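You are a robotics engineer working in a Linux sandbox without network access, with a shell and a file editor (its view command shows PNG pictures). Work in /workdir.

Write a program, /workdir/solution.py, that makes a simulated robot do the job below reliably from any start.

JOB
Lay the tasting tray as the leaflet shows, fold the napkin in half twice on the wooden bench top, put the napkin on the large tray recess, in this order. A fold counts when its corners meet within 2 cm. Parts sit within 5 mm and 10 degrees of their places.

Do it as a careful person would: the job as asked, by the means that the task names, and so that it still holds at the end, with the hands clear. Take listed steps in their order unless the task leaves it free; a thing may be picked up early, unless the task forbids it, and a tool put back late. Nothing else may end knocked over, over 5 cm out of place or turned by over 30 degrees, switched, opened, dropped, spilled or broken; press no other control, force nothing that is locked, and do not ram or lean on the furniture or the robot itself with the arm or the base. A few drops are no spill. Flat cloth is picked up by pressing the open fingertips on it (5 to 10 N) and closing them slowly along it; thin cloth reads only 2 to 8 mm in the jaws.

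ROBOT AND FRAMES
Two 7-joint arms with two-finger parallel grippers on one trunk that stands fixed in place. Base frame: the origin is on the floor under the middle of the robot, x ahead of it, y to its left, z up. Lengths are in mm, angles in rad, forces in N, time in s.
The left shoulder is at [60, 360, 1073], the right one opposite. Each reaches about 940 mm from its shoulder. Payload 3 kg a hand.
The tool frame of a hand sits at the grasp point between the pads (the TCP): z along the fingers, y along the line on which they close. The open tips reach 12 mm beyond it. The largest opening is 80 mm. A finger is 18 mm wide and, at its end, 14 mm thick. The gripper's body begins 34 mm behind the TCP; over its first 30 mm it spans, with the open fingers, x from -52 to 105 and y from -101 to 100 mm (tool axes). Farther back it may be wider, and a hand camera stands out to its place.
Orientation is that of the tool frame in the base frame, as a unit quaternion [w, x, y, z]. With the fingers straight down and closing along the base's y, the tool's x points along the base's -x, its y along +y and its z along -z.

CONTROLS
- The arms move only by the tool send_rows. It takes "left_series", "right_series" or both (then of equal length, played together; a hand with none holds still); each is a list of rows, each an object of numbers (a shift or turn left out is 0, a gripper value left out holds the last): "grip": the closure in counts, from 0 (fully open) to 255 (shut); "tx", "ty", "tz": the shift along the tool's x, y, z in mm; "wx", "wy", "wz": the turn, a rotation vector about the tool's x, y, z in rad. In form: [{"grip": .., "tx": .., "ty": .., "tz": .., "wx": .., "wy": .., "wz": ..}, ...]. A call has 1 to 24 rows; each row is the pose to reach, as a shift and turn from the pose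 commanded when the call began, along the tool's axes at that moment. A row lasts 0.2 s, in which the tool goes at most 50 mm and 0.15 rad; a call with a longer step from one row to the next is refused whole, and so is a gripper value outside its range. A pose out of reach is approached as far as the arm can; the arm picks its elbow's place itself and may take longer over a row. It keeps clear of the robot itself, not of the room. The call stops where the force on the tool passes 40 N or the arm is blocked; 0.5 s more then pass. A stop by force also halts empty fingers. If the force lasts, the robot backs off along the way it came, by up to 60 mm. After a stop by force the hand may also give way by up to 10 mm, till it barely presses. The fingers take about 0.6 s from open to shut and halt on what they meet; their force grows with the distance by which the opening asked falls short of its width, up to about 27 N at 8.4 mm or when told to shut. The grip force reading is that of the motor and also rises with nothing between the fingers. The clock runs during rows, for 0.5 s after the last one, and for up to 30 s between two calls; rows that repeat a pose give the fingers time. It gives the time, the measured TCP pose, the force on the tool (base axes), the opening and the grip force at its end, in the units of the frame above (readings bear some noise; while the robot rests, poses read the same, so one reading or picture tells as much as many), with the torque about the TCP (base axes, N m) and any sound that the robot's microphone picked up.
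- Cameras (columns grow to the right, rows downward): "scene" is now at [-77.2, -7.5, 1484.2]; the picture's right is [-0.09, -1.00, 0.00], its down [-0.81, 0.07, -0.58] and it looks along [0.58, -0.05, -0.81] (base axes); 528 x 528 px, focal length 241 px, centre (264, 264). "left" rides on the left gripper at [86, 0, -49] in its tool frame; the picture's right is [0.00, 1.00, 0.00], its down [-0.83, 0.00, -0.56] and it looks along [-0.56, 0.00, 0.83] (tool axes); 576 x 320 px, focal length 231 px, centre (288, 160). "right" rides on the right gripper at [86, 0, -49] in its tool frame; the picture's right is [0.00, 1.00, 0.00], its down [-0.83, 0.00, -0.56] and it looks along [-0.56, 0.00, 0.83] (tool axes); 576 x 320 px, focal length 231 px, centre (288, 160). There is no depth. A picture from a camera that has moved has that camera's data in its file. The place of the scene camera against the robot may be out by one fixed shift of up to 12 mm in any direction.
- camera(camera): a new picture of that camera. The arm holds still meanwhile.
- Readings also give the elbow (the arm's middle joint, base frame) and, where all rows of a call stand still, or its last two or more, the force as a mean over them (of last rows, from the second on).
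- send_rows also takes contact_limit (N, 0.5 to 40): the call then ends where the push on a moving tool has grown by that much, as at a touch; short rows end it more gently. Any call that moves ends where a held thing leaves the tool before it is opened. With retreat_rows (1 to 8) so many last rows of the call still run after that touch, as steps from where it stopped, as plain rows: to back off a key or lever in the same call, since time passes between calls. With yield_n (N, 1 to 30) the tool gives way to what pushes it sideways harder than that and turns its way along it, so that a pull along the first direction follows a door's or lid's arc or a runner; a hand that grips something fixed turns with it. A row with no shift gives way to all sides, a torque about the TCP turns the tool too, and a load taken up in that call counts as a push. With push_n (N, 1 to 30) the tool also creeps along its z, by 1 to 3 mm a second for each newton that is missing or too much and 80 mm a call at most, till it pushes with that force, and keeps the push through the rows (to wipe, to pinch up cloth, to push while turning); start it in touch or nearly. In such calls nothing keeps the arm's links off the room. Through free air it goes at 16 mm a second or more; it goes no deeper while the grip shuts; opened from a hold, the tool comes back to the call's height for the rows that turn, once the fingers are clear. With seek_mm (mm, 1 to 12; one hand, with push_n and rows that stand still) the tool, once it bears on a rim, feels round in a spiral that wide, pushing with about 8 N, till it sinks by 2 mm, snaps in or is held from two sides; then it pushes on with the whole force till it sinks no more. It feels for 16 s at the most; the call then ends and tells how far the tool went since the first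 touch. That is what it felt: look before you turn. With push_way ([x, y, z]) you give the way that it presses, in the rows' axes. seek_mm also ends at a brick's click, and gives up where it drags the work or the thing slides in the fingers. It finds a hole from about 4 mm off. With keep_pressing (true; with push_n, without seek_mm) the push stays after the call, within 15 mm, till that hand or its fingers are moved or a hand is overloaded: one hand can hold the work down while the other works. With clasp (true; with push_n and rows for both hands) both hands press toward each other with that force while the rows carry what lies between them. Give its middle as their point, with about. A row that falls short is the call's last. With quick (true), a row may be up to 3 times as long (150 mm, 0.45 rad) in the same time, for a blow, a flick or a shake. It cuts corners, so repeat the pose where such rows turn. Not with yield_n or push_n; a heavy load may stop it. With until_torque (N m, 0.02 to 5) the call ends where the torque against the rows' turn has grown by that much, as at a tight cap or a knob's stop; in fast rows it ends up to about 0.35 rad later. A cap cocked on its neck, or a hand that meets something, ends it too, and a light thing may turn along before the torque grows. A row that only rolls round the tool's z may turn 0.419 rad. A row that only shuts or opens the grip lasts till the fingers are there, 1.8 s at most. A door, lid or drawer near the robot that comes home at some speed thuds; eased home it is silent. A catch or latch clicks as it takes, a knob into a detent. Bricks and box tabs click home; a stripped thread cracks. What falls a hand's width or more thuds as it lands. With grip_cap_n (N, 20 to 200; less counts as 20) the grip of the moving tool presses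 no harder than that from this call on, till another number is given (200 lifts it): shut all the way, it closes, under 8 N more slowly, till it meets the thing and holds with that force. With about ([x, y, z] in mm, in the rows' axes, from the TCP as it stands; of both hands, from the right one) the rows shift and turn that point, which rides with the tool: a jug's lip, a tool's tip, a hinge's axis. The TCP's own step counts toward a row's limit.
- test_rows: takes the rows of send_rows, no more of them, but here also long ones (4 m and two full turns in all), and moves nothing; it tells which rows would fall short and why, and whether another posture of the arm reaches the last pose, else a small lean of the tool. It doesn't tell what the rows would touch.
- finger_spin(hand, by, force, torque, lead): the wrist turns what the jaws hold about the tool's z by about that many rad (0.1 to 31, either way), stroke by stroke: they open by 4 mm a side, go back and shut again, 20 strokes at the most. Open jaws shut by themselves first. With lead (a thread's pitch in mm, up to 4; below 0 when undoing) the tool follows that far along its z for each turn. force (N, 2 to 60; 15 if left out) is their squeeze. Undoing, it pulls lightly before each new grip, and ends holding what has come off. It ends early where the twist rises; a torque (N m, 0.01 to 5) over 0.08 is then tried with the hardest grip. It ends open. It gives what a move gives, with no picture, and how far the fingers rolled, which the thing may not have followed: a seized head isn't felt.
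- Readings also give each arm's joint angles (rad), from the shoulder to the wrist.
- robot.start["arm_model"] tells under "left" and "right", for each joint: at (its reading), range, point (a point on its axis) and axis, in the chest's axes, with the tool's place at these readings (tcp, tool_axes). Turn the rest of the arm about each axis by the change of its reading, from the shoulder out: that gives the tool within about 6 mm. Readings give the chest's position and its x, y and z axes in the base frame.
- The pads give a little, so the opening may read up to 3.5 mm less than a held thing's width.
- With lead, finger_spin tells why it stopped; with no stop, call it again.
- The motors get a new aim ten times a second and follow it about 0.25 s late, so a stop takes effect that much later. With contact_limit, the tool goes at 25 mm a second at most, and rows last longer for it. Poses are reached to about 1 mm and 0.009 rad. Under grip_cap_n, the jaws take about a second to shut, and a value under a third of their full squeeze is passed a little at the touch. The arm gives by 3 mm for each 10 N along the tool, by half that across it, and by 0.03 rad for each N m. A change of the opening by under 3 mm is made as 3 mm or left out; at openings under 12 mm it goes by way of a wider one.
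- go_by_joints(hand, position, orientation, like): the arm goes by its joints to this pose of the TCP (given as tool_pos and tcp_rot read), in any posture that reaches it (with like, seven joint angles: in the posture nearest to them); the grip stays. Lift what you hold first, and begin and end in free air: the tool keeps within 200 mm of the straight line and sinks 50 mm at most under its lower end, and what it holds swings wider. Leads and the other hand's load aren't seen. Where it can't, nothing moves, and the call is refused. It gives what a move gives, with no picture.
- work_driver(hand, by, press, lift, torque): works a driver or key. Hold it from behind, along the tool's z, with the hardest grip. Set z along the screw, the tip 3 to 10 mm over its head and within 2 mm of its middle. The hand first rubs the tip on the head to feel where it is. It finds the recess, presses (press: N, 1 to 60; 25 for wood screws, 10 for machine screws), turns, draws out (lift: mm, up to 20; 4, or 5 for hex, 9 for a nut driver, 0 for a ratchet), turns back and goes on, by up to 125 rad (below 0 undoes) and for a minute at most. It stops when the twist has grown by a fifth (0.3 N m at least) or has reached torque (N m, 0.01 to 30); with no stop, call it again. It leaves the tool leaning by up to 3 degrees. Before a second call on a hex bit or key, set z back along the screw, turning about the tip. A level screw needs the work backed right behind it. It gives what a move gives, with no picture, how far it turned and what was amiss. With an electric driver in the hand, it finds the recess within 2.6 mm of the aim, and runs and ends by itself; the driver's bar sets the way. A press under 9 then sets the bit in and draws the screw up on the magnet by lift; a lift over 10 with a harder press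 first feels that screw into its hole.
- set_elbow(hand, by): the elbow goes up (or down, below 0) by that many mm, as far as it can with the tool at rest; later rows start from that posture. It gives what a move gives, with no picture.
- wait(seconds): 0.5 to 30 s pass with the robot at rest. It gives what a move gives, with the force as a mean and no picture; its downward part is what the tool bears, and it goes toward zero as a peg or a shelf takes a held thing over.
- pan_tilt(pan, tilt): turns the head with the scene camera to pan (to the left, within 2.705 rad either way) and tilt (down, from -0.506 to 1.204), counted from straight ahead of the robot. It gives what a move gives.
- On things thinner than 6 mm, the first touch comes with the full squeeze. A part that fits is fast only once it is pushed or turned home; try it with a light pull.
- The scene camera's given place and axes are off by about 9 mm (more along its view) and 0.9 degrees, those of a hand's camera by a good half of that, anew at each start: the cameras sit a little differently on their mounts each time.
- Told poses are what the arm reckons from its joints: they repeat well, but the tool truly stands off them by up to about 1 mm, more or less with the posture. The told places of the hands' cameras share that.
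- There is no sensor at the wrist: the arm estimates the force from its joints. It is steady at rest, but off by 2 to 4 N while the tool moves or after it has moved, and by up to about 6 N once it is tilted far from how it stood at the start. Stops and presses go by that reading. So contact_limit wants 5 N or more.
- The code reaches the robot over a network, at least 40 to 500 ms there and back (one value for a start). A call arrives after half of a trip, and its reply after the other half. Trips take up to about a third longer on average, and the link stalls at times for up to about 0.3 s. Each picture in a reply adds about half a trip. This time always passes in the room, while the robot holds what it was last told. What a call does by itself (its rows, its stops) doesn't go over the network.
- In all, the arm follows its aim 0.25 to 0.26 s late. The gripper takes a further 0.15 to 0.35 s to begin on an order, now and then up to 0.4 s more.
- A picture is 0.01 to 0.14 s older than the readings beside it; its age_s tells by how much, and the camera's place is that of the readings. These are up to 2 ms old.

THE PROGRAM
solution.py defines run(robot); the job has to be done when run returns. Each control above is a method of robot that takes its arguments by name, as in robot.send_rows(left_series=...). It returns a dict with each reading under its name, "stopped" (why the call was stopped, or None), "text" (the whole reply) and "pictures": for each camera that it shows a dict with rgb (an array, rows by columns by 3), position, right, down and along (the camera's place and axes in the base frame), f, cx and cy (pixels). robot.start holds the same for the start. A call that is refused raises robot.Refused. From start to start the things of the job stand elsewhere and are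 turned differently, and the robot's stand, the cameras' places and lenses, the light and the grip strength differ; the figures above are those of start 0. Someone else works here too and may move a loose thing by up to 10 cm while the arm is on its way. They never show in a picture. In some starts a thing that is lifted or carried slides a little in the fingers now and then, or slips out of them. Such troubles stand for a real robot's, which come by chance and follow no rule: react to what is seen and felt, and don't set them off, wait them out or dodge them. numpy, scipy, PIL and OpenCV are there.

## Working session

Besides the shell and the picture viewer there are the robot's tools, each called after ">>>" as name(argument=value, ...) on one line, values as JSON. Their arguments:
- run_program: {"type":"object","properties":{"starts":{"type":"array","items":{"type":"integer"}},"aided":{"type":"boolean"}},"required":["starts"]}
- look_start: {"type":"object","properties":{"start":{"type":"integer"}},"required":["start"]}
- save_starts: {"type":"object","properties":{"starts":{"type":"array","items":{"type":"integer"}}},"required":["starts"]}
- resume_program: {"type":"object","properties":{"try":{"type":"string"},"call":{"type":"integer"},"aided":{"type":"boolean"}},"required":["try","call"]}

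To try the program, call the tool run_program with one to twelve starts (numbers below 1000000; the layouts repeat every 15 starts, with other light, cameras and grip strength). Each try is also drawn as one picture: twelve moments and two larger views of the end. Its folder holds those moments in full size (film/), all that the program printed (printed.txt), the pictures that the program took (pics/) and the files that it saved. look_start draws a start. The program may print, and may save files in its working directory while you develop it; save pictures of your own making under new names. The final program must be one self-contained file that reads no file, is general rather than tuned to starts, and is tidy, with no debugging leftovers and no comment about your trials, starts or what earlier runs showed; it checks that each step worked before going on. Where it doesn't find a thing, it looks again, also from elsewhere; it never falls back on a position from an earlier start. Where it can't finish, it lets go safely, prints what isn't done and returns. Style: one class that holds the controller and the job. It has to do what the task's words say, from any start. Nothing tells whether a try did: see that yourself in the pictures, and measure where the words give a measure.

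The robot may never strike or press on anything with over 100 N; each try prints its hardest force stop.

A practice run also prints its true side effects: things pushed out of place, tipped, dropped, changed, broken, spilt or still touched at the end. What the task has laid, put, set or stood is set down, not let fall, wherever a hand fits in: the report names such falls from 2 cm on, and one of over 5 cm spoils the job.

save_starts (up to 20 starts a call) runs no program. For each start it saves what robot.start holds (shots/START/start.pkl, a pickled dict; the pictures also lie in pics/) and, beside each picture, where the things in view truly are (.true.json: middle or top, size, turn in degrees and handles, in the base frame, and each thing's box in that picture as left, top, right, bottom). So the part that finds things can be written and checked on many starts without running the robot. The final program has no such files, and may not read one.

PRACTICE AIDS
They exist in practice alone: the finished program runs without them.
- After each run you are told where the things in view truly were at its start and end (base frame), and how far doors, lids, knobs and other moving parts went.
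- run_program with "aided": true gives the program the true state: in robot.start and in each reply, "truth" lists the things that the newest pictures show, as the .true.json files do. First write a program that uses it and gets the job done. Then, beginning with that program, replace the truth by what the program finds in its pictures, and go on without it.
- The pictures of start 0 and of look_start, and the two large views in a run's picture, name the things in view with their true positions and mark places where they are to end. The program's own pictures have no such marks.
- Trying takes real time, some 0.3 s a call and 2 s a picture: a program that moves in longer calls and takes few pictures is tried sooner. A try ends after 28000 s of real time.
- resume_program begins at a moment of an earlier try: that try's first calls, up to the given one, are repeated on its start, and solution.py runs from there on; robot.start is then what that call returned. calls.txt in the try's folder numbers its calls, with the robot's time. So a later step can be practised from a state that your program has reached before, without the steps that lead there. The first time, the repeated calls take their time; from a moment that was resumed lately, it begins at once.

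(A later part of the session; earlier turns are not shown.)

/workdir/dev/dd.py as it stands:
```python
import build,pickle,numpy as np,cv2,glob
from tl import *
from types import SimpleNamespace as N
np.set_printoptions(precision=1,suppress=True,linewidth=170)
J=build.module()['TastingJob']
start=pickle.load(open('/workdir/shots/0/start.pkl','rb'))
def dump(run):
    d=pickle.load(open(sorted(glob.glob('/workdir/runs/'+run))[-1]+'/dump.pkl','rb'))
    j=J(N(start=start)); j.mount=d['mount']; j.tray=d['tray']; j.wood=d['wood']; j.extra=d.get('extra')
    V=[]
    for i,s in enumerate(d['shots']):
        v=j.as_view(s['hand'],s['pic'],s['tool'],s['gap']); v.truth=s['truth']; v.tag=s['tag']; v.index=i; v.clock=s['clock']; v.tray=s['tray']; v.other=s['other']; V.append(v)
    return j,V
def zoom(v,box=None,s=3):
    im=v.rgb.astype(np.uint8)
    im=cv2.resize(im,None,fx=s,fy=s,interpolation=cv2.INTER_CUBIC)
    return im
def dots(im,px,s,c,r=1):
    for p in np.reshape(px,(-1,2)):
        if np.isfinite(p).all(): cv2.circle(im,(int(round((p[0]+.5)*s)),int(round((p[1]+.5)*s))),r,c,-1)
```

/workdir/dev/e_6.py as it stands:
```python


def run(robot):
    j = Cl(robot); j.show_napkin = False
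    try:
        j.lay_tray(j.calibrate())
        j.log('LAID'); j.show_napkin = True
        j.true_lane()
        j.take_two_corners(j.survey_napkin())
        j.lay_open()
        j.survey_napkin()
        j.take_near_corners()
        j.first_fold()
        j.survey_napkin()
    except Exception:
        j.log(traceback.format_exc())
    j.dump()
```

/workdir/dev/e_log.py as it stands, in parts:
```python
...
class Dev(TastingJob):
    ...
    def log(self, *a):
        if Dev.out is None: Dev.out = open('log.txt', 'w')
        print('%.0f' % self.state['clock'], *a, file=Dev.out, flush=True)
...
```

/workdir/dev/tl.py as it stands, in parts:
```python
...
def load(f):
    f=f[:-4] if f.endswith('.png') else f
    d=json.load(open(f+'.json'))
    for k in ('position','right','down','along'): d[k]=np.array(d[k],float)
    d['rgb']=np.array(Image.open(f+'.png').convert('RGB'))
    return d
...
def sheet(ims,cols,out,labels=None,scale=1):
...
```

```bash
cd /workdir/dev && python3 - <<'E'
import json,glob
for s in range(15):
    t=[]
    for f in glob.glob('/workdir/shots/%d/pics/*.true.json'%s):
        x=json.load(open(f)); t+=x if isinstance(x,list) else x.get('things',x)
    g=lambda n:[x for x in t if n in x['name']][:1]
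    by=g('bench')[0]['top'][1]
    f=lambda n:[(int(x['centre'][0]),int(x['centre'][1]-by),int(x.get('yaw',0))) for x in g(n) if 'centre' in x]
    print(s,int(by),'peg',*f('peg'),'plate',*f('plate'),'tray',*f('tasting'),'leaf',*f('leaflet'),'nap',*f('napkin'),'shirt',*f('shirt'))
E
python3 build.py e_log.py e_cloth.py e_6.py 2>&1 | tail -3; cat build.py; tail -5 ../solution.py
```

```text
0 370 peg (642, 25, -10) plate (635, -453, -90) tray (801, -567, -90) leaf nap (824, -126, 0) shirt
1 370 peg (642, 25, -10) plate (654, -460, -91) tray (841, -531, -91) leaf nap (769, -139, 0) shirt
2 370 peg (642, 25, -10) plate (626, -475, -92) tray (805, -567, -92) leaf nap (815, -121, 0) shirt
3 370 peg (642, 25, -10) plate (634, -472, -94) tray (815, -585, -92) leaf nap (816, -134, 0) shirt
4 320 peg (642, 25, -10) plate (627, -465, -90) tray (800, -554, -87) leaf nap (822, -164, 0) shirt
5 270 peg (642, 25, -10) plate tray (815, -557, -87) leaf nap (812, -162, 0) shirt
6 370 peg (642, 25, -10) plate (634, -476, -86) tray (819, -564, -90) leaf nap (826, -105, 0) shirt
7 420 peg (642, 25, -10) plate (626, -465, -89) tray (794, -587, -90) leaf nap (820, -159, 0) shirt
8 370 peg (642, 25, -10) plate (624, -470, -87) tray (808, -586, -89) leaf nap (818, -117, 0) shirt
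9 370 peg (642, 25, -10) plate (627, -453, -90) tray (803, -557, -92) leaf nap (813, -140, 0) shirt
10 370 peg (642, 25, -10) plate (622, -466, -88) tray (802, -557, -91) leaf nap (821, -143, 0) shirt
11 370 peg (642, 25, -10) plate (627, -465, -90) tray (802, -565, -92) leaf nap (828, -131, 0) shirt
12 320 peg (642, 25, -10) plate (613, -467, -88) tray (814, -541, -87) leaf nap (821, -146, 0) shirt
13 320 peg (642, 25, -10) plate (627, -465, -90) tray (823, -564, -87) leaf nap (808, -109, 0) shirt
14 320 peg (642, 25, -10) plate (624, -457, -94) tray (822, -534, -91) leaf nap (806, -114, 0) shirt
import sys,glob,os
# build.py [experiment file]  -> /workdir/solution.py
here=os.path.dirname(os.path.abspath(__file__))
def source():
    return ''.join(open(f).read() for f in sorted(glob.glob(here+'/p[0-9]*_*.py')))
def module():
    g={}; exec(compile(source(),'job','exec'),g); return g
if __name__=='__main__':
    s=source().rstrip('\n')+'\n'
    tail=''.join(open(f).read() for f in sys.argv[1:]) if len(sys.argv)>1 else '\n\ndef run(robot):\n    TastingJob(robot).work()\n'
    open('/workdir/solution.py','w').write(s+tail)
    compile(s+tail,'solution','exec')
        j.first_fold()
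        j.survey_napkin()
    except Exception:
        j.log(traceback.format_exc())
    j.dump()
```

>>> run_program(starts=[0,1,3,5,7,8,11,14], aided=true)

```text
start 0: the program ran to its end; ended at 427 s after 268 calls; force stops 0; side effects: none; picture: runs/018_start0/film.png
truly, at the start (base frame, mm): tasting tray middle [801.0, -197.0, 747.0], turned -90.0 degrees; flavour card middle [612.0, 190.0, 773.0], turned -82.0 degrees; iced petit four middle [612.0, -121.0, 763.0], turned -117.0 degrees; iced petit four middle [702.0, 166.0, 758.0], turned -60.0 degrees; iced petit four middle [611.0, -215.0, 763.0], turned 45.0 degrees; iced petit four middle [672.0, 90.0, 761.0], turned -90.0 degrees; cake fork middle [572.0, -366.0, 746.0], turned 0.0 degrees; cake fork middle [639.0, -364.0, 746.0], turned 15.0 degrees; napkin middle [824.0, 244.0, 758.0], its own corners [[816.0, 341.0, 741.0], [766.0, 268.0, 741.0], [832.0, 112.0, 741.0], [938.0, 290.0, 741.0]], 35% lying open; wooden bench top top [874.0, 370.0, 740.0], turned -90.0 degrees; large tray recess top [802.0, -95.0, 749.0], turned -90.0 degrees; clothes peg middle [642.0, 395.0, 748.0], turned -10.0 degrees; sample plate middle [635.0, -83.0, 743.0], turned -90.0 degrees
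truly, at the end (base frame, mm): tasting tray middle [801.0, -197.0, 747.0], turned -90.0 degrees; flavour card middle [879.0, -287.0, 785.0], turned -90.0 degrees; iced petit four middle [814.0, -240.0, 766.0], turned 180.0 degrees; iced petit four middle [814.0, -306.0, 767.0], turned -90.0 degrees; iced petit four middle [743.0, -240.0, 766.0], turned 0.0 degrees; iced petit four middle [744.0, -306.0, 766.0], turned -1.0 degrees; cake fork middle [572.0, -366.0, 746.0], turned 0.0 degrees; cake fork middle [639.0, -364.0, 746.0], turned 15.0 degrees; napkin middle [824.0, 244.0, 758.0], its own corners [[816.0, 341.0, 741.0], [766.0, 268.0, 741.0], [832.0, 112.0, 741.0], [938.0, 290.0, 741.0]], 35% lying open; wooden bench top top [874.0, 370.0, 740.0], turned -90.0 degrees; large tray recess top [802.0, -95.0, 749.0], turned -90.0 degrees; sample plate middle [635.0, -83.0, 743.0], turned -90.0 degrees; clothes peg middle [642.0, 395.0, 748.0], turned -10.0 degrees; leaflet middle [1075.0, 7.0, 873.0], turned -91.0 degrees

start 1: the program ran to its end; ended at 628 s after 335 calls; force stops 0; side effects: tas napkin is still touched; picture: runs/018_start1/film.png
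truly, at the start (base frame, mm): tasting tray middle [841.0, -161.0, 747.0], turned -91.0 degrees; flavour card middle [689.0, 194.0, 773.0], turned -77.0 degrees; iced petit four middle [628.0, -146.0, 763.0], turned 91.0 degrees; iced petit four middle [603.0, 19.0, 761.0], turned -89.0 degrees; iced petit four middle [671.0, -231.0, 763.0], turned 85.0 degrees; iced petit four middle [628.0, -49.0, 763.0], turned 78.0 degrees; cake fork middle [594.0, -339.0, 746.0], turned 163.0 degrees; cake fork middle [692.0, -365.0, 746.0], turned 1.0 degrees; napkin middle [769.0, 231.0, 757.0], its own corners [[746.0, 321.0, 742.0], [732.0, 242.0, 749.0], [831.0, 117.0, 741.0], [781.0, 278.0, 761.0]], 25% lying open; wooden bench top top [874.0, 370.0, 740.0], turned -90.0 degrees; large tray recess top [843.0, -59.0, 749.0], turned -91.0 degrees; clothes peg middle [642.0, 395.0, 748.0], turned -10.0 degrees; sample plate middle [654.0, -90.0, 743.0], turned -91.0 degrees
truly, at the end (base frame, mm): tasting tray middle [841.0, -161.0, 747.0], turned -91.0 degrees; iced petit four middle [783.0, -203.0, 766.0], turned 89.0 degrees; napkin middle [817.0, 331.0, 768.0], its own corners [[677.0, 292.0, 741.0], [812.0, 271.0, 754.0], [876.0, 339.0, 769.0], [828.0, 334.0, 742.0]], 25% lying open; wooden bench top top [874.0, 370.0, 740.0], turned -90.0 degrees; large tray recess top [843.0, -59.0, 749.0], turned -91.0 degrees; clothes peg middle [642.0, 395.0, 748.0], turned -10.0 degrees; sample plate middle [654.0, -90.0, 743.0], turned -91.0 degrees; teal t-shirt middle [819.0, 640.0, 742.0], its own corners (two of the hem, then the upper outer ends) [[587.0, 806.0, 742.0], [587.0, 473.0, 742.0], [933.0, 387.0, 743.0], [933.0, 892.0, 743.0]], the middle of its top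 edge [1021.0, 640.0, 742.0], 100% lying open

start 3: the program ran to its end; ended at 637 s after 411 calls; force stops 0; side effects: none; picture: runs/018_start3/film.png
truly, at the start (base frame, mm): tasting tray middle [815.0, -215.0, 747.0], turned -92.0 degrees; flavour card middle [618.0, 234.0, 773.0], turned -113.0 degrees; iced petit four middle [654.0, 51.0, 763.0], turned 81.0 degrees; iced petit four middle [741.0, 73.0, 758.0], turned 92.0 degrees; iced petit four middle [649.0, -227.0, 763.0], turned -15.0 degrees; iced petit four middle [580.0, -169.0, 761.0], turned -64.0 degrees; cake fork middle [615.0, -368.0, 746.0], turned 1.0 degrees; cake fork middle [648.0, -345.0, 746.0], turned 0.0 degrees; napkin middle [816.0, 236.0, 756.0], its own corners [[796.0, 327.0, 741.0], [765.0, 253.0, 741.0], [818.0, 109.0, 741.0], [924.0, 284.0, 741.0]], 36% lying open; wooden bench top top [874.0, 370.0, 740.0], turned -90.0 degrees; large tray recess top [818.0, -113.0, 749.0], turned -92.0 degrees; sample plate middle [634.0, -102.0, 743.0], turned -94.0 degrees; clothes peg middle [642.0, 395.0, 748.0], turned -10.0 degrees
truly, at the end (base frame, mm): tasting tray middle [815.0, -215.0, 747.0], turned -92.0 degrees; flavour card middle [890.0, -316.0, 782.0], turned -92.0 degrees; iced petit four middle [826.0, -257.0, 766.0], turned -3.0 degrees; iced petit four middle [824.0, -322.0, 767.0], turned 88.0 degrees; iced petit four middle [756.0, -256.0, 766.0], turned -92.0 degrees; iced petit four middle [751.0, -320.0, 766.0], turned -92.0 degrees; cake fork middle [771.0, -349.0, 760.0], turned 88.0 degrees; cake fork middle [786.0, -372.0, 755.0], turned -90.0 degrees; napkin middle [816.0, 236.0, 756.0], its own corners [[796.0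, 327.0, 741.0], [765.0, 253.0, 741.0], [818.0, 109.0, 741.0], [924.0, 284.0, 741.0]], 36% lying open; wooden bench top top [874.0, 370.0, 740.0], turned -90.0 degrees; large tray recess top [818.0, -113.0, 749.0], turned -92.0 degrees; sample plate middle [634.0, -102.0, 743.0], turned -94.0 degrees; clothes peg middle [642.0, 395.0, 748.0], turned -10.0 degrees; leaflet middle [1067.0, -5.0, 873.0], turned -88.0 degrees

start 5: the program ran to its end; ended at 481 s after 299 calls; force stops 0; side effects: tas napkin is still touched; picture: runs/018_start5/film.png
truly, at the start (base frame, mm): tasting tray middle [815.0, -287.0, 747.0], turned -87.0 degrees; flavour card middle [618.0, 69.0, 773.0], turned -102.0 degrees; iced petit four middle [654.0, -252.0, 763.0], turned 78.0 degrees; iced petit four middle [626.0, -328.0, 764.0], turned -173.0 degrees; iced petit four middle [673.0, 92.0, 757.0], turned 168.0 degrees; iced petit four middle [585.0, -136.0, 762.0], turned -9.0 degrees; cake fork middle [563.0, -325.0, 746.0], turned 177.0 degrees; cake fork middle [659.0, -440.0, 746.0], turned 4.0 degrees; napkin middle [812.0, 108.0, 758.0], its own corners [[796.0, 202.0, 742.0], [768.0, 112.0, 741.0], [843.0, -27.0, 741.0], [853.0, 147.0, 745.0]], 27% lying open; wooden bench top top [874.0, 270.0, 740.0], turned -90.0 degrees; large tray recess top [811.0, -185.0, 749.0], turned -87.0 degrees; clothes peg middle [642.0, 295.0, 748.0], turned -10.0 degrees
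truly, at the end (base frame, mm): tasting tray middle [815.0, -289.0, 747.0], turned -87.0 degrees; napkin middle [853.0, 220.0, 774.0], its own corners [[886.0, 288.0, 811.0], [811.0, 245.0, 760.0], [711.0, 148.0, 741.0], [872.0, 161.0, 740.0]], 23% lying open; wooden bench top top [874.0, 270.0, 740.0], turned -90.0 degrees; large tray recess top [811.0, -187.0, 749.0], turned -87.0 degrees; clothes peg middle [642.0, 295.0, 748.0], turned -10.0 degrees; teal t-shirt middle [818.0, 540.0, 742.0], its own corners (two of the hem, then the upper outer ends) [[587.0, 707.0, 742.0], [587.0, 374.0, 742.0], [933.0, 288.0, 743.0], [933.0, 792.0, 743.0]], the middle of its top edge [1021.0, 540.0, 742.0], 100% lying open; sample plate middle [622.0, -195.0, 743.0], turned -92.0 degrees; leaflet middle [1057.0, -94.0, 873.0], turned -88.0 degrees

start 7: the program ran to its end; ended at 499 s after 327 calls; force stops 0; side effects: none; picture: runs/018_start7/film.png
truly, at the start (base frame, mm): tasting tray middle [794.0, -167.0, 747.0], turned -90.0 degrees; flavour card middle [689.0, 221.0, 773.0], turned -78.0 degrees; iced petit four middle [616.0, -33.0, 763.0], turned -145.0 degrees; iced petit four middle [582.0, 67.0, 762.0], turned -64.0 degrees; iced petit four middle [627.0, -160.0, 763.0], turned -86.0 degrees; iced petit four middle [726.0, 131.0, 757.0], turned -85.0 degrees; cake fork middle [601.0, -288.0, 746.0], turned 2.0 degrees; cake fork middle [645.0, -303.0, 746.0], turned -1.0 degrees; napkin middle [820.0, 261.0, 756.0], its own corners [[786.0, 373.0, 741.0], [776.0, 286.0, 741.0], [840.0, 144.0, 741.0], [935.0, 329.0, 741.0]], 37% lying open; wooden bench top top [874.0, 420.0, 740.0], turned -90.0 degrees; large tray recess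 top [794.0, -65.0, 749.0], turned -90.0 degrees; sample plate middle [626.0, -45.0, 743.0], turned -89.0 degrees; clothes peg middle [642.0, 445.0, 748.0], turned -10.0 degrees
truly, at the end (base frame, mm): tasting tray middle [794.0, -167.0, 747.0], turned -90.0 degrees; flavour card middle [873.0, -267.0, 782.0], turned -90.0 degrees; iced petit four middle [807.0, -210.0, 766.0], turned 180.0 degrees; iced petit four middle [807.0, -276.0, 767.0], turned -180.0 degrees; iced petit four middle [737.0, -209.0, 766.0], turned -90.0 degrees; iced petit four middle [736.0, -276.0, 766.0], turned 180.0 degrees; cake fork middle [681.0, -285.0, 760.0], turned -37.0 degrees; cake fork middle [645.0, -303.0, 746.0], turned -1.0 degrees; napkin middle [820.0, 261.0, 756.0], its own corners [[786.0, 373.0, 741.0], [776.0, 286.0, 741.0], [840.0, 144.0, 741.0], [935.0, 329.0, 741.0]], 37% lying open; wooden bench top top [874.0, 420.0, 740.0], turned -90.0 degrees; large tray recess top [794.0, -65.0, 749.0], turned -90.0 degrees; sample plate middle [626.0, -45.0, 743.0], turned -89.0 degrees; clothes peg middle [642.0, 445.0, 748.0], turned -10.0 degrees

start 8: the program ran to its end; ended at 639 s after 341 calls; force stops 0; side effects: tas napkin is still touched; picture: runs/018_start8/film.png
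truly, at the start (base frame, mm): tasting tray middle [808.0, -216.0, 747.0], turned -89.0 degrees; flavour card middle [621.0, 129.0, 773.0], turned -114.0 degrees; iced petit four middle [597.0, 26.0, 763.0], turned -76.0 degrees; iced petit four middle [692.0, 211.0, 758.0], turned -57.0 degrees; iced petit four middle [608.0, -232.0, 763.0], turned 130.0 degrees; iced petit four middle [617.0, -125.0, 763.0], turned -164.0 degrees; cake fork middle [601.0, -367.0, 746.0], turned 8.0 degrees; cake fork middle [655.0, -343.0, 746.0], turned -1.0 degrees; napkin middle [818.0, 253.0, 755.0], its own corners [[824.0, 341.0, 742.0], [795.0, 259.0, 741.0], [839.0, 111.0, 742.0], [912.0, 281.0, 741.0]], 26% lying open; wooden bench top top [874.0, 370.0, 740.0], turned -90.0 degrees; large tray recess top [806.0, -114.0, 749.0], turned -89.0 degrees; clothes peg middle [642.0, 395.0, 748.0], turned -10.0 degrees; sample plate middle [624.0, -100.0, 743.0], turned -87.0 degrees
truly, at the end (base frame, mm): tasting tray middle [808.0, -217.0, 747.0], turned -89.0 degrees; napkin middle [833.0, 337.0, 770.0], its own corners [[739.0, 245.0, 743.0], [841.0, 249.0, 750.0], [890.0, 334.0, 763.0], [853.0, 334.0, 741.0]], 26% lying open; large tray recess top [806.0, -115.0, 749.0], turned -89.0 degrees; clothes peg middle [642.0, 395.0, 748.0], turned -10.0 degrees; sample plate middle [624.0, -100.0, 743.0], turned -87.0 degrees; teal t-shirt middle [819.0, 640.0, 742.0], its own corners (two of the hem, then the upper outer ends) [[587.0, 806.0, 742.0], [587.0, 473.0, 742.0], [933.0, 387.0, 743.0], [933.0, 892.0, 743.0]], the middle of its top edge [1021.0, 640.0, 742.0], 100% lying open

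start 11: the program ran to its end; ended at 523 s after 295 calls; force stops 0; side effects: tas napkin is still touched; picture: runs/018_start11/film.png
truly, at the start (base frame, mm): tasting tray middle [802.0, -195.0, 747.0], turned -92.0 degrees; flavour card middle [642.0, 214.0, 773.0], turned -106.0 degrees; iced petit four middle [627.0, -134.0, 763.0], turned -86.0 degrees; iced petit four middle [595.0, -62.0, 764.0], turned 7.0 degrees; iced petit four middle [597.0, -199.0, 763.0], turned -29.0 degrees; iced petit four middle [730.0, 84.0, 757.0], turned 115.0 degrees; cake fork middle [603.0, -347.0, 746.0], turned -1.0 degrees; cake fork middle [648.0, -365.0, 746.0], turned -178.0 degrees; napkin middle [828.0, 239.0, 756.0], its own corners [[828.0, 339.0, 741.0], [780.0, 252.0, 741.0], [849.0, 113.0, 742.0], [926.0, 282.0, 741.0]], 31% lying open; wooden bench top top [874.0, 370.0, 740.0], turned -90.0 degrees; large tray recess top [806.0, -93.0, 749.0], turned -92.0 degrees; clothes peg middle [642.0, 395.0, 748.0], turned -10.0 degrees; sample plate middle [627.0, -95.0, 743.0], turned -90.0 degrees
truly, at the end (base frame, mm): tasting tray middle [802.0, -195.0, 747.0], turned -92.0 degrees; napkin middle [864.0, 371.0, 773.0], its own corners [[925.0, 335.0, 749.0], [853.0, 353.0, 756.0], [812.0, 300.0, 742.0], [805.0, 313.0, 741.0]], 17% lying open; wooden bench top top [874.0, 370.0, 740.0], turned -90.0 degrees; clothes peg middle [642.0, 395.0, 748.0], turned -10.0 degrees; sample plate middle [627.0, -95.0, 743.0], turned -90.0 degrees; teal t-shirt middle [819.0, 640.0, 742.0], its own corners (two of the hem, then the upper outer ends) [[587.0, 806.0, 742.0], [587.0, 473.0, 742.0], [933.0, 387.0, 743.0], [933.0, 892.0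, 743.0]], the middle of its top edge [1021.0, 640.0, 742.0], 100% lying open

start 14: the program ran to its end; ended at 572 s after 348 calls; force stops 0; side effects: none; picture: runs/018_start14/film.png
truly, at the start (base frame, mm): tasting tray middle [822.0, -214.0, 747.0], turned -91.0 degrees; flavour card middle [611.0, 154.0, 773.0], turned -65.0 degrees; iced petit four middle [639.0, -12.0, 763.0], turned 83.0 degrees; iced petit four middle [681.0, 148.0, 758.0], turned -133.0 degrees; iced petit four middle [632.0, -202.0, 763.0], turned -91.0 degrees; iced petit four middle [627.0, -99.0, 763.0], turned -96.0 degrees; cake fork middle [665.0, -389.0, 746.0], turned 13.0 degrees; cake fork middle [602.0, -406.0, 746.0], turned -169.0 degrees; napkin middle [806.0, 206.0, 757.0], its own corners [[786.0, 296.0, 742.0], [765.0, 223.0, 741.0], [828.0, 71.0, 741.0], [899.0, 263.0, 741.0]], 31% lying open; wooden bench top top [874.0, 320.0, 740.0], turned -90.0 degrees; large tray recess top [824.0, -112.0, 749.0], turned -91.0 degrees; sample plate middle [624.0, -137.0, 743.0], turned -94.0 degrees; clothes peg middle [642.0, 345.0, 748.0], turned -10.0 degrees
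truly, at the end (base frame, mm): tasting tray middle [822.0, -214.0, 747.0], turned -91.0 degrees; flavour card middle [899.0, -315.0, 782.0], turned -91.0 degrees; iced petit four middle [834.0, -257.0, 766.0], turned -1.0 degrees; iced petit four middle [834.0, -321.0, 767.0], turned -91.0 degrees; iced petit four middle [763.0, -256.0, 766.0], turned -91.0 degrees; iced petit four middle [761.0, -322.0, 766.0], turned -91.0 degrees; cake fork middle [665.0, -389.0, 746.0], turned 13.0 degrees; cake fork middle [823.0, -373.0, 755.0], turned -90.0 degrees; napkin middle [806.0, 206.0, 757.0], its own corners [[786.0, 296.0, 742.0], [765.0, 223.0, 741.0], [828.0, 71.0, 741.0], [899.0, 263.0, 741.0]], 31% lying open; wooden bench top top [874.0, 320.0, 740.0], turned -90.0 degrees; large tray recess top [824.0, -112.0, 749.0], turned -91.0 degrees; sample plate middle [624.0, -137.0, 743.0], turned -94.0 degrees; leaflet middle [1069.0, -109.0, 873.0], turned -94.0 degrees; clothes peg middle [642.0, 345.0, 748.0], turned -10.0 degrees
```

```bash
cd /workdir/dev; cat > nl.sh <<'E'
# nl.sh RUNPREFIX : the napkin part of the logs, short
for d in /workdir/runs/$1*; do echo "== $(basename $d)"; grep -q LAID $d/log.txt || tail -4 $d/log.txt | cut -c1-200; sed -n '/LAID/,$p' $d/log.txt | grep -E "${2:-pinch |corner |Trouble|Error|SHORT|STOP|survey}" | grep -v "shot.*pinch" | grep -v "see_corner" | sed 's/, /,/g; s/  */ /g' | cut -c1-170; done
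E
bash nl.sh 018
```

```text
== 018_start0
  File "solution.py", line 1211, in lay
    raise self.Trouble(f"the {slot} is out of reach")
<run_path>.TastingJob.Trouble: the card is out of reach

== 018_start1
590 shot 70 left survey_napkin [[746,321,742],[732,242,749],[831,117,741],[781,278,761]] 0.25
604 pinch left True [773.6 143.7 753.7] yaw 42 pitch 0 gap 50 -> 2.7
626 corner [710. 240.9] 48 open 136 False
626 pinch right False [644.5 153.1 884.8] yaw 45 pitch -5 gap 44.0 -> 16.5
 j.take_two_corners(j.survey_napkin())
 raise self.Trouble("the pinch at the napkin's first corner caught nothing")
<run_path>.TastingJob.Trouble: the pinch at the napkin's first corner caught nothing
== 018_start11
477 shot 61 left survey_napkin [[828,339,741],[780,252,741],[849,113,742],[926,282,741]] 0.31
498 pinch left True [830.7 286.5 754.3] yaw -166 pitch -0 gap 50 -> 8.6
521 corner [816.2 298.8] 34 open 79 False
521 pinch right False [644.5 152.8 885.1] yaw 45 pitch -5 gap 44.0 -> 16.6
 j.take_two_corners(j.survey_napkin())
 raise self.Trouble("the pinch at the napkin's first corner caught nothing")
<run_path>.TastingJob.Trouble: the pinch at the napkin's first corner caught nothing
== 018_start14
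  File "solution.py", line 1223, in lay
    raise self.Trouble(f"the {slot} does not sit in its place")
<run_path>.TastingJob.Trouble: the inner fork does not sit in its place

== 018_start3
  File "solution.py", line 1223, in lay
    raise self.Trouble(f"the {slot} does not sit in its place")
<run_path>.TastingJob.Trouble: the outer fork does not sit in its place

== 018_start5
442 shot 61 left survey_napkin [[796,202,742],[768,112,741],[843,-27,741],[853,147,745]] 0.27
458 pinch left True [769.1 179.4 756.5] yaw 26 pitch 0 gap 50 -> 6.2
477 corner [718.2 146.5] 15 open 82 False
480 SHORT {'right': (array([682.5, 93.2,875.6]),array([732.7,150.3,800.9]),array([ 0.6, 1. , 0. , 0.9,-0.1, 1.2, 0. ]))}
480 pinch right False [682.5 93.2 875.6] yaw 36 pitch -4 gap 44.0 -> 44.4
 j.take_two_corners(j.survey_napkin())
 raise self.Trouble("the pinch at the napkin's first corner caught nothing")
<run_path>.TastingJob.Trouble: the pinch at the napkin's first corner caught nothing
== 018_start7
  File "solution.py", line 908, in inspect
    raise self.Trouble(f"the {slot} could not be measured")
<run_path>.TastingJob.Trouble: the inner fork could not be measured

== 018_start8
601 shot 68 left survey_napkin [[824,341,742],[795,259,741],[839,111,742],[912,281,741]] 0.26
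616 pinch left True [800.5 178.5 754.4] yaw 17 pitch 0 gap 50 -> 2.8
638 corner [722.8 259.5] 19 open 93 False
638 pinch right False [644.7 152.7 884. ] yaw 45 pitch -5 gap 44.0 -> 16.5
 j.take_two_corners(j.survey_napkin())
 raise self.Trouble("the pinch at the napkin's first corner caught nothing")
<run_path>.TastingJob.Trouble: the pinch at the napkin's first corner caught nothing
```

```bash
cd /workdir/dev && cat > ns.py <<'E'
import sys,glob
from dd import *
# ns.py RUNPREFIX cols scale [tagfilter] : napkin-phase pictures of all starts
ims=[];lab=[]
for d in sorted(glob.glob('/workdir/runs/'+sys.argv[1]+'*')):
    name=d.split('/')[-1]
    j,V=dump(name)
    L=[l for l in open(d+'/log.txt') if 'LAID' in l]
    t0=float(L[0].split()[0]) if L else (0 if len(V)<1 or 'calibrate' not in V[0].tag else 1e9)
    for v in V:
        if v.clock>=t0 and (len(sys.argv)<5 or any(k in v.tag for k in sys.argv[4:])):
            im=v.rgb.astype(np.uint8)
            ims.append(im[::-1,::-1].copy()); lab.append('%s %d t%.0f %s %s'%(name[9:],v.index,v.clock,v.hand[0],v.tag[:26]))
sheet(ims,int(sys.argv[2]),'/tmp/a.png',lab,float(sys.argv[3]))
E
python3 ns.py 018 4 0.62
```

```text
(no output)
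```

View /tmp/a.png

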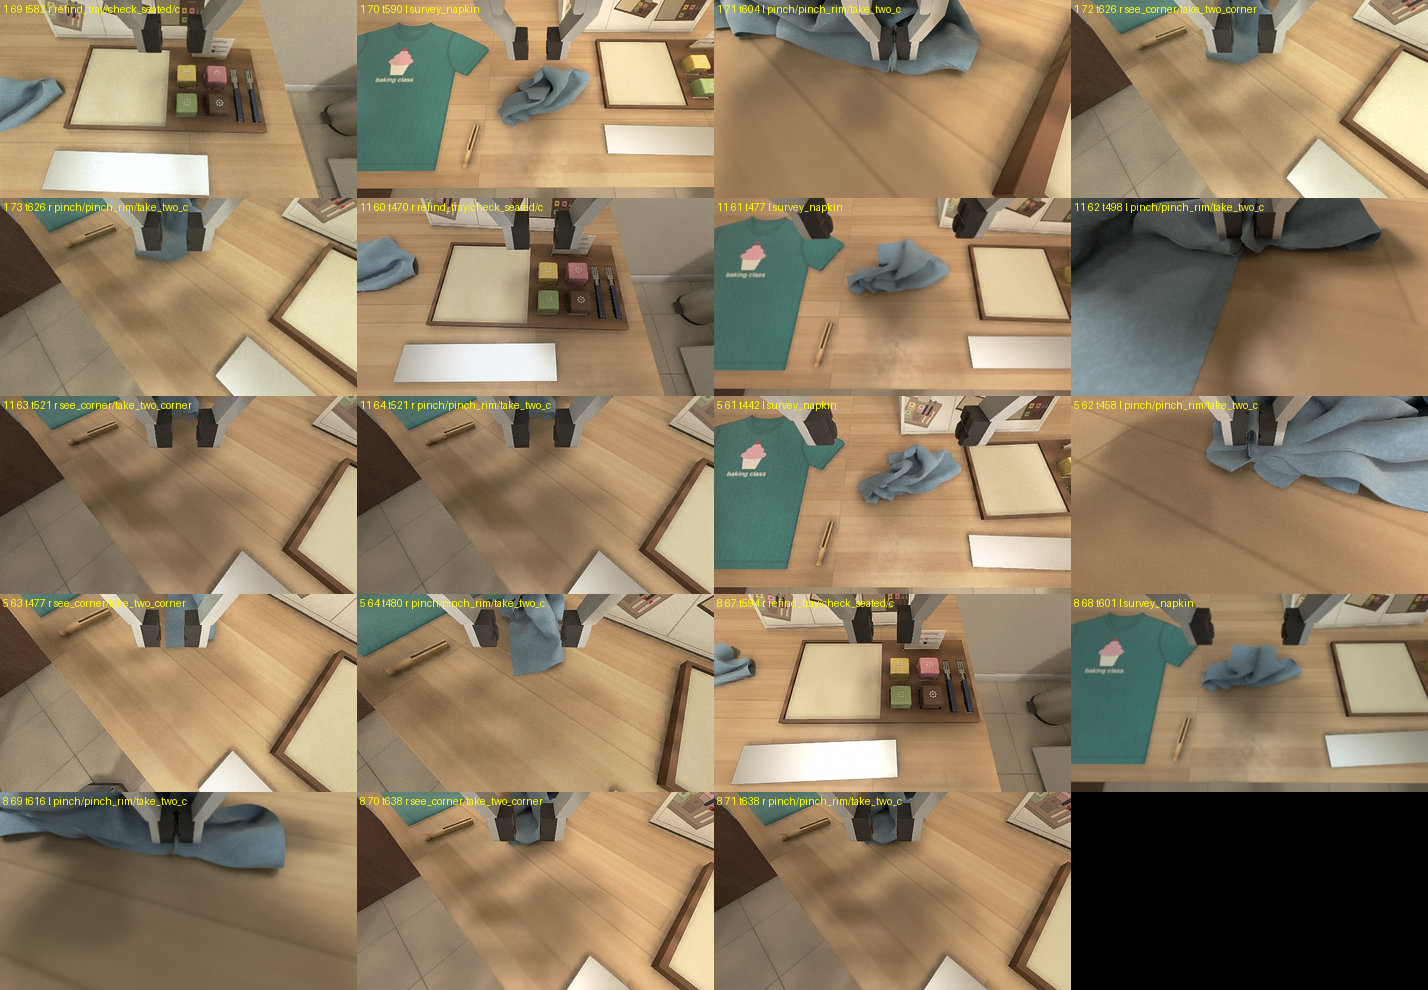

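```bash
cd /workdir/dev && for s in 0 3 7 14; do echo == $s; grep -v "^  File\|^    \|Traceback" ../runs/018_start$s/log.txt | awk '/pick card/{f=1} f' | cut -c1-190 | sed 's/  */ /g' | tail -32; done
```

```text
== 0
387 pick card right True cost 0.0 [-0. -0.1 9. ] pitch 0 lean 17 gap 1.7 17.2
398 carried card True 1.4 err [-7.3 -9.9 24.7] yaw -1 tilt 17/17
402 STOP row 5 (right hand): F changed by as muc z [(823.3, [-0.3, 1.0, 2.0])]
406 card before release [ 67.5 -89.9 37.3] 18 [ 56.2 -101.4 73.7]
418 seated card False [ 2.9 -3.1 0.5] 8.5 0.48 err [ 2.4 -12.7 -2.4] yaw 3 tilt 4/8
427 inspect card [ 878.6 -287.2 790.5] 0.88 err [-0.2 0. 1.1] yaw -0 tilt 4/4
<run_path>.TastingJob.Trouble: the card is out of reach

== 3
347 STOP row 7 (right hand): the held thing left the tool; the comma z [(822.4, [-1.2, -0.5, -0.5])]
347 carried inner fork False 0.0 err [ 3.6 -22.2 52.9] yaw 6 tilt 180/0
347 TROUBLE the way of the fork was blocked
347 card before release [ 78.6 -99.9 34. ] 0 [ -36.3 -159.9 74.4]
377 inspect inner fork [ 648.7 -370.3 744.5] 0.76 err [ 0.8 1.7 -1.5] yaw -0 tilt 0/2
393 pick inner fork right True cost 0.1 [26.5 0. 8.7] pitch 0 lean 0 gap 11.2 20.8
400 carried inner fork True 11.2 err [ 1.6 -0. -1.4] yaw 0 tilt 0/0
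408 STOP row 6 (right hand): F changed by as muc z [(777.3, [-1.5, -0.7, -1.3])]
417 seated inner fork True [-1.4 -0. 0.1] 2.1 0.78 err [ 0.2 0.9 -0.9] yaw -0 tilt 0/0
445 inspect outer fork [ 745.2 -346.8 758.4] 0.89 err [ 1.2 1.1 -1.8] yaw -0 tilt 180/1
456 STOP row 12 (right hand): F changed by as mu z [(794.3, [-1.2, -1.2, 1.1])]
457 pick outer fork right False cost 16.4 [26. 0. 9.5] pitch 0 lean 0 gap 33.9 0.0
482 inspect outer fork [ 745.5 -347. 757.9] 0.93 err [ 1.5 0.9 -2.2] yaw -0 tilt 180/1
495 STOP row 12 (right hand): F changed by as mu z [(794.3, [-1.1, -1.1, 0.9])]
496 pick outer fork right False cost 16.3 [26. 0. 9.5] pitch 0 lean 0 gap 33.9 0.1
503 inspect outer fork [ 745.3 -347.2 758.6] 0.73 err [ 1.3 0.6 -1.6] yaw -1 tilt 180/1
514 STOP row 11 (right hand): F changed by as mu z [(794.5, [-0.3, -1.1, 0.4])]
515 pick outer fork right False cost 16.1 [26. 0. 9.5] pitch 0 lean 0 gap 33.6 0.1
522 inspect outer fork [ 744.8 -347.3 759.1] 0.73 err [ 0.7 0.6 -1. ] yaw -0 tilt 180/1
536 STOP row 12 (right hand): F changed by as mu z [(794.1, [-0.2, -1.0, 0.6])]
537 pick outer fork right False cost 16.1 [26. 0. 9.5] pitch 0 lean 0 gap 33.6 0.1
544 inspect outer fork [ 744.9 -347.3 758.7] 0.77 err [ 0.9 0.6 -1.4] yaw -0 tilt 180/1
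559 STOP row 11 (right hand): F changed by as mu z [(793.9, [-2.7, -1.5, 0.4])]
560 pick outer fork right False cost 16.1 [26. 0. 9.5] pitch 0 lean 0 gap 33.9 0.0
585 inspect outer fork [ 745.8 -346.7 757.6] 0.90 err [ 1.8 1.2 -2.7] yaw -0 tilt 180/1
597 STOP row 11 (right hand): F changed by as mu z [(794.1, [-0.8, -0.7, 0.2])]
598 pick outer fork right False cost 16.4 [26. 0. 9.5] pitch 0 lean 0 gap 33.9 0.1
624 inspect outer fork [ 745.7 -346.7 757.4] 0.89 err [ 1.6 1.3 -2.6] yaw -0 tilt 180/0
636 STOP row 11 (right hand): F changed by as mu z [(794.5, [-0.5, -2.9, 0.2])]
637 pick outer fork right False cost 16.5 [26. 0. 9.5] pitch 0 lean 0 gap 33.9 0.1
<run_path>.TastingJob.Trouble: the outer fork does not sit in its place

== 7
349 pick card left True cost 5.0 [-0. -0.1 9.9] pitch 8 lean 0 gap 1.6 20.6
357 STOP row 8 (left hand): the held thing left the tool; the comman z [(830.0, [1.0, -0.4, 0.0])]
357 carried card False 0.0 err [ 1.2 -31.5 27.7] yaw -1 tilt 7/0
357 TROUBLE the way of the card was blocked
357 card before release [-71.1 90.8 39.2] 7 [-69.7 59.2 81.2]
375 inspect card [723.2 -72.8 786.7] 0.79 err [ 0.4 -0.7 0.3] yaw 0 tilt 0/2
390 pick card right True cost 0.0 [-0. -0.3 10.5] pitch 0 lean 17 gap 1.6 20.2
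397 carried card True 1.6 err [ 0.6 -0.6 -0.8] yaw -0 tilt 17/17
408 card before release [ 68.3 -99.9 33.2] 18 [ 63.8 -100.6 47.5]
421 seated card True [ 0.5 -0.7 0.4] 3.6 0.69 err [ 0.3 -1. 0.5] yaw -0 tilt 0/4
428 inspect inner fork [ 602.1 -315.4 745. ] 1.00 err [ 0.4 -0.4 -1.1] yaw -0 tilt 0/4
442 pick inner fork right True cost 0.0 [25.9 0. 9.4] pitch 0 lean 0 gap 11.3 17.8
447 STOP row 8 (right hand): the held thing left the tool; the comma z [(823.5, [0.6, -0.4, -0.9])]
447 carried inner fork False 0.0 err [ 6. -21.6 54.1] yaw -7 tilt 3/0
447 TROUBLE the way of the fork was blocked
447 card before release [ 78.7 -99.9 33.2] 0 [-107.9 -140.7 74.7]
462 search inner fork
478 search inner fork
495 search inner fork
<run_path>.TastingJob.Trouble: the inner fork could not be measured

== 14
342 pick card right True cost 0.0 [-0. -0.2 10.3] pitch 0 lean 17 gap 1.8 23.2
353 carried card True 1.8 err [ 0.2 -0.5 0.1] yaw -0 tilt 17/17
363 STOP row 12 (right hand): F changed by as mu z [(799.4, [-2.4, 0.0, 0.7])]
368 card before release [ 68. -99.5 33.1] 18 [ 63.4 -100.2 48. ]
381 seated card True [0.7 0.6 1.2] 2.6 0.84 err [-0.5 -0.4 1.5] yaw 0 tilt 0/3
390 inspect inner fork [ 596.7 -380.4 745. ] 0.84 err [-0. -0.9 -1.3] yaw 0 tilt 0/2
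410 pick inner fork right True cost 0.0 [25.2 0. 10.1] pitch 0 lean 0 gap 11.4 18.2
416 carried inner fork True 11.4 err [-28.1 0.1 -0.7] yaw -0 tilt 0/0
435 seated inner fork False [-0.1 -1. 0.3] 0.5 0.40 err [-26.4 -0.7 0.4] yaw -1 tilt 0/0
444 inspect inner fork [ 796.5 -373.3 755.6] 0.96 err [ 0.5 -0.6 0.2] yaw -1 tilt 0/1
458 STOP row 10 (right hand): F changed by as mu z [(795.5, [0.5, 0.1, 0.8])]
459 pick inner fork right False cost 14.4 [26. 0. 9.5] pitch 0 lean 0 gap 33.9 0.0
467 inspect inner fork [ 796.8 -373.3 756.3] 0.97 err [ 0.8 -0.7 0.6] yaw -1 tilt 0/2
480 STOP row 10 (right hand): F changed by as mu z [(796.0, [1.0, -1.5, -0.2])]
481 pick inner fork right False cost 14.5 [26. 0. 9.5] pitch 0 lean 0 gap 33.9 0.1
488 inspect inner fork [ 796.7 -373.5 755.5] 0.96 err [ 0.7 -0.9 -0.1] yaw -1 tilt 0/1
502 STOP row 10 (right hand): F changed by as mu z [(795.9, [1.0, -1.4, 0.9])]
503 pick inner fork right False cost 14.5 [26. 0. 9.5] pitch 0 lean 0 gap 33.9 0.0
510 inspect inner fork [ 796.9 -373.7 755.5] 0.93 err [ 0.9 -1.1 -0.1] yaw -1 tilt 0/1
524 STOP row 10 (right hand): F changed by as mu z [(795.7, [-0.1, -0.8, 1.0])]
524 pick inner fork right False cost 14.4 [26. 0. 9.5] pitch 0 lean 0 gap 33.3 0.1
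532 inspect inner fork [ 796.7 -373.3 755.6] 0.99 err [ 0.7 -0.7 -0. ] yaw -1 tilt 0/1
546 STOP row 8 (right hand): F changed by as muc z [(795.9, [0.7, -1.2, 2.1])]
548 pick inner fork right False cost 14.4 [26. 0. 9.5] pitch 0 lean 0 gap 33.6 0.1
555 inspect inner fork [ 796.9 -373.6 755.2] 0.93 err [ 0.9 -1. -0.3] yaw -1 tilt 0/1
571 STOP row 15 (right hand): F changed by as mu z [(778.5, [-0.8, -1.2, 0.7])]
572 pick inner fork right False cost 14.4 [26. 0. 9.5] pitch 0 lean 0 gap 33.3 0.1
<run_path>.TastingJob.Trouble: the inner fork does not sit in its place
```

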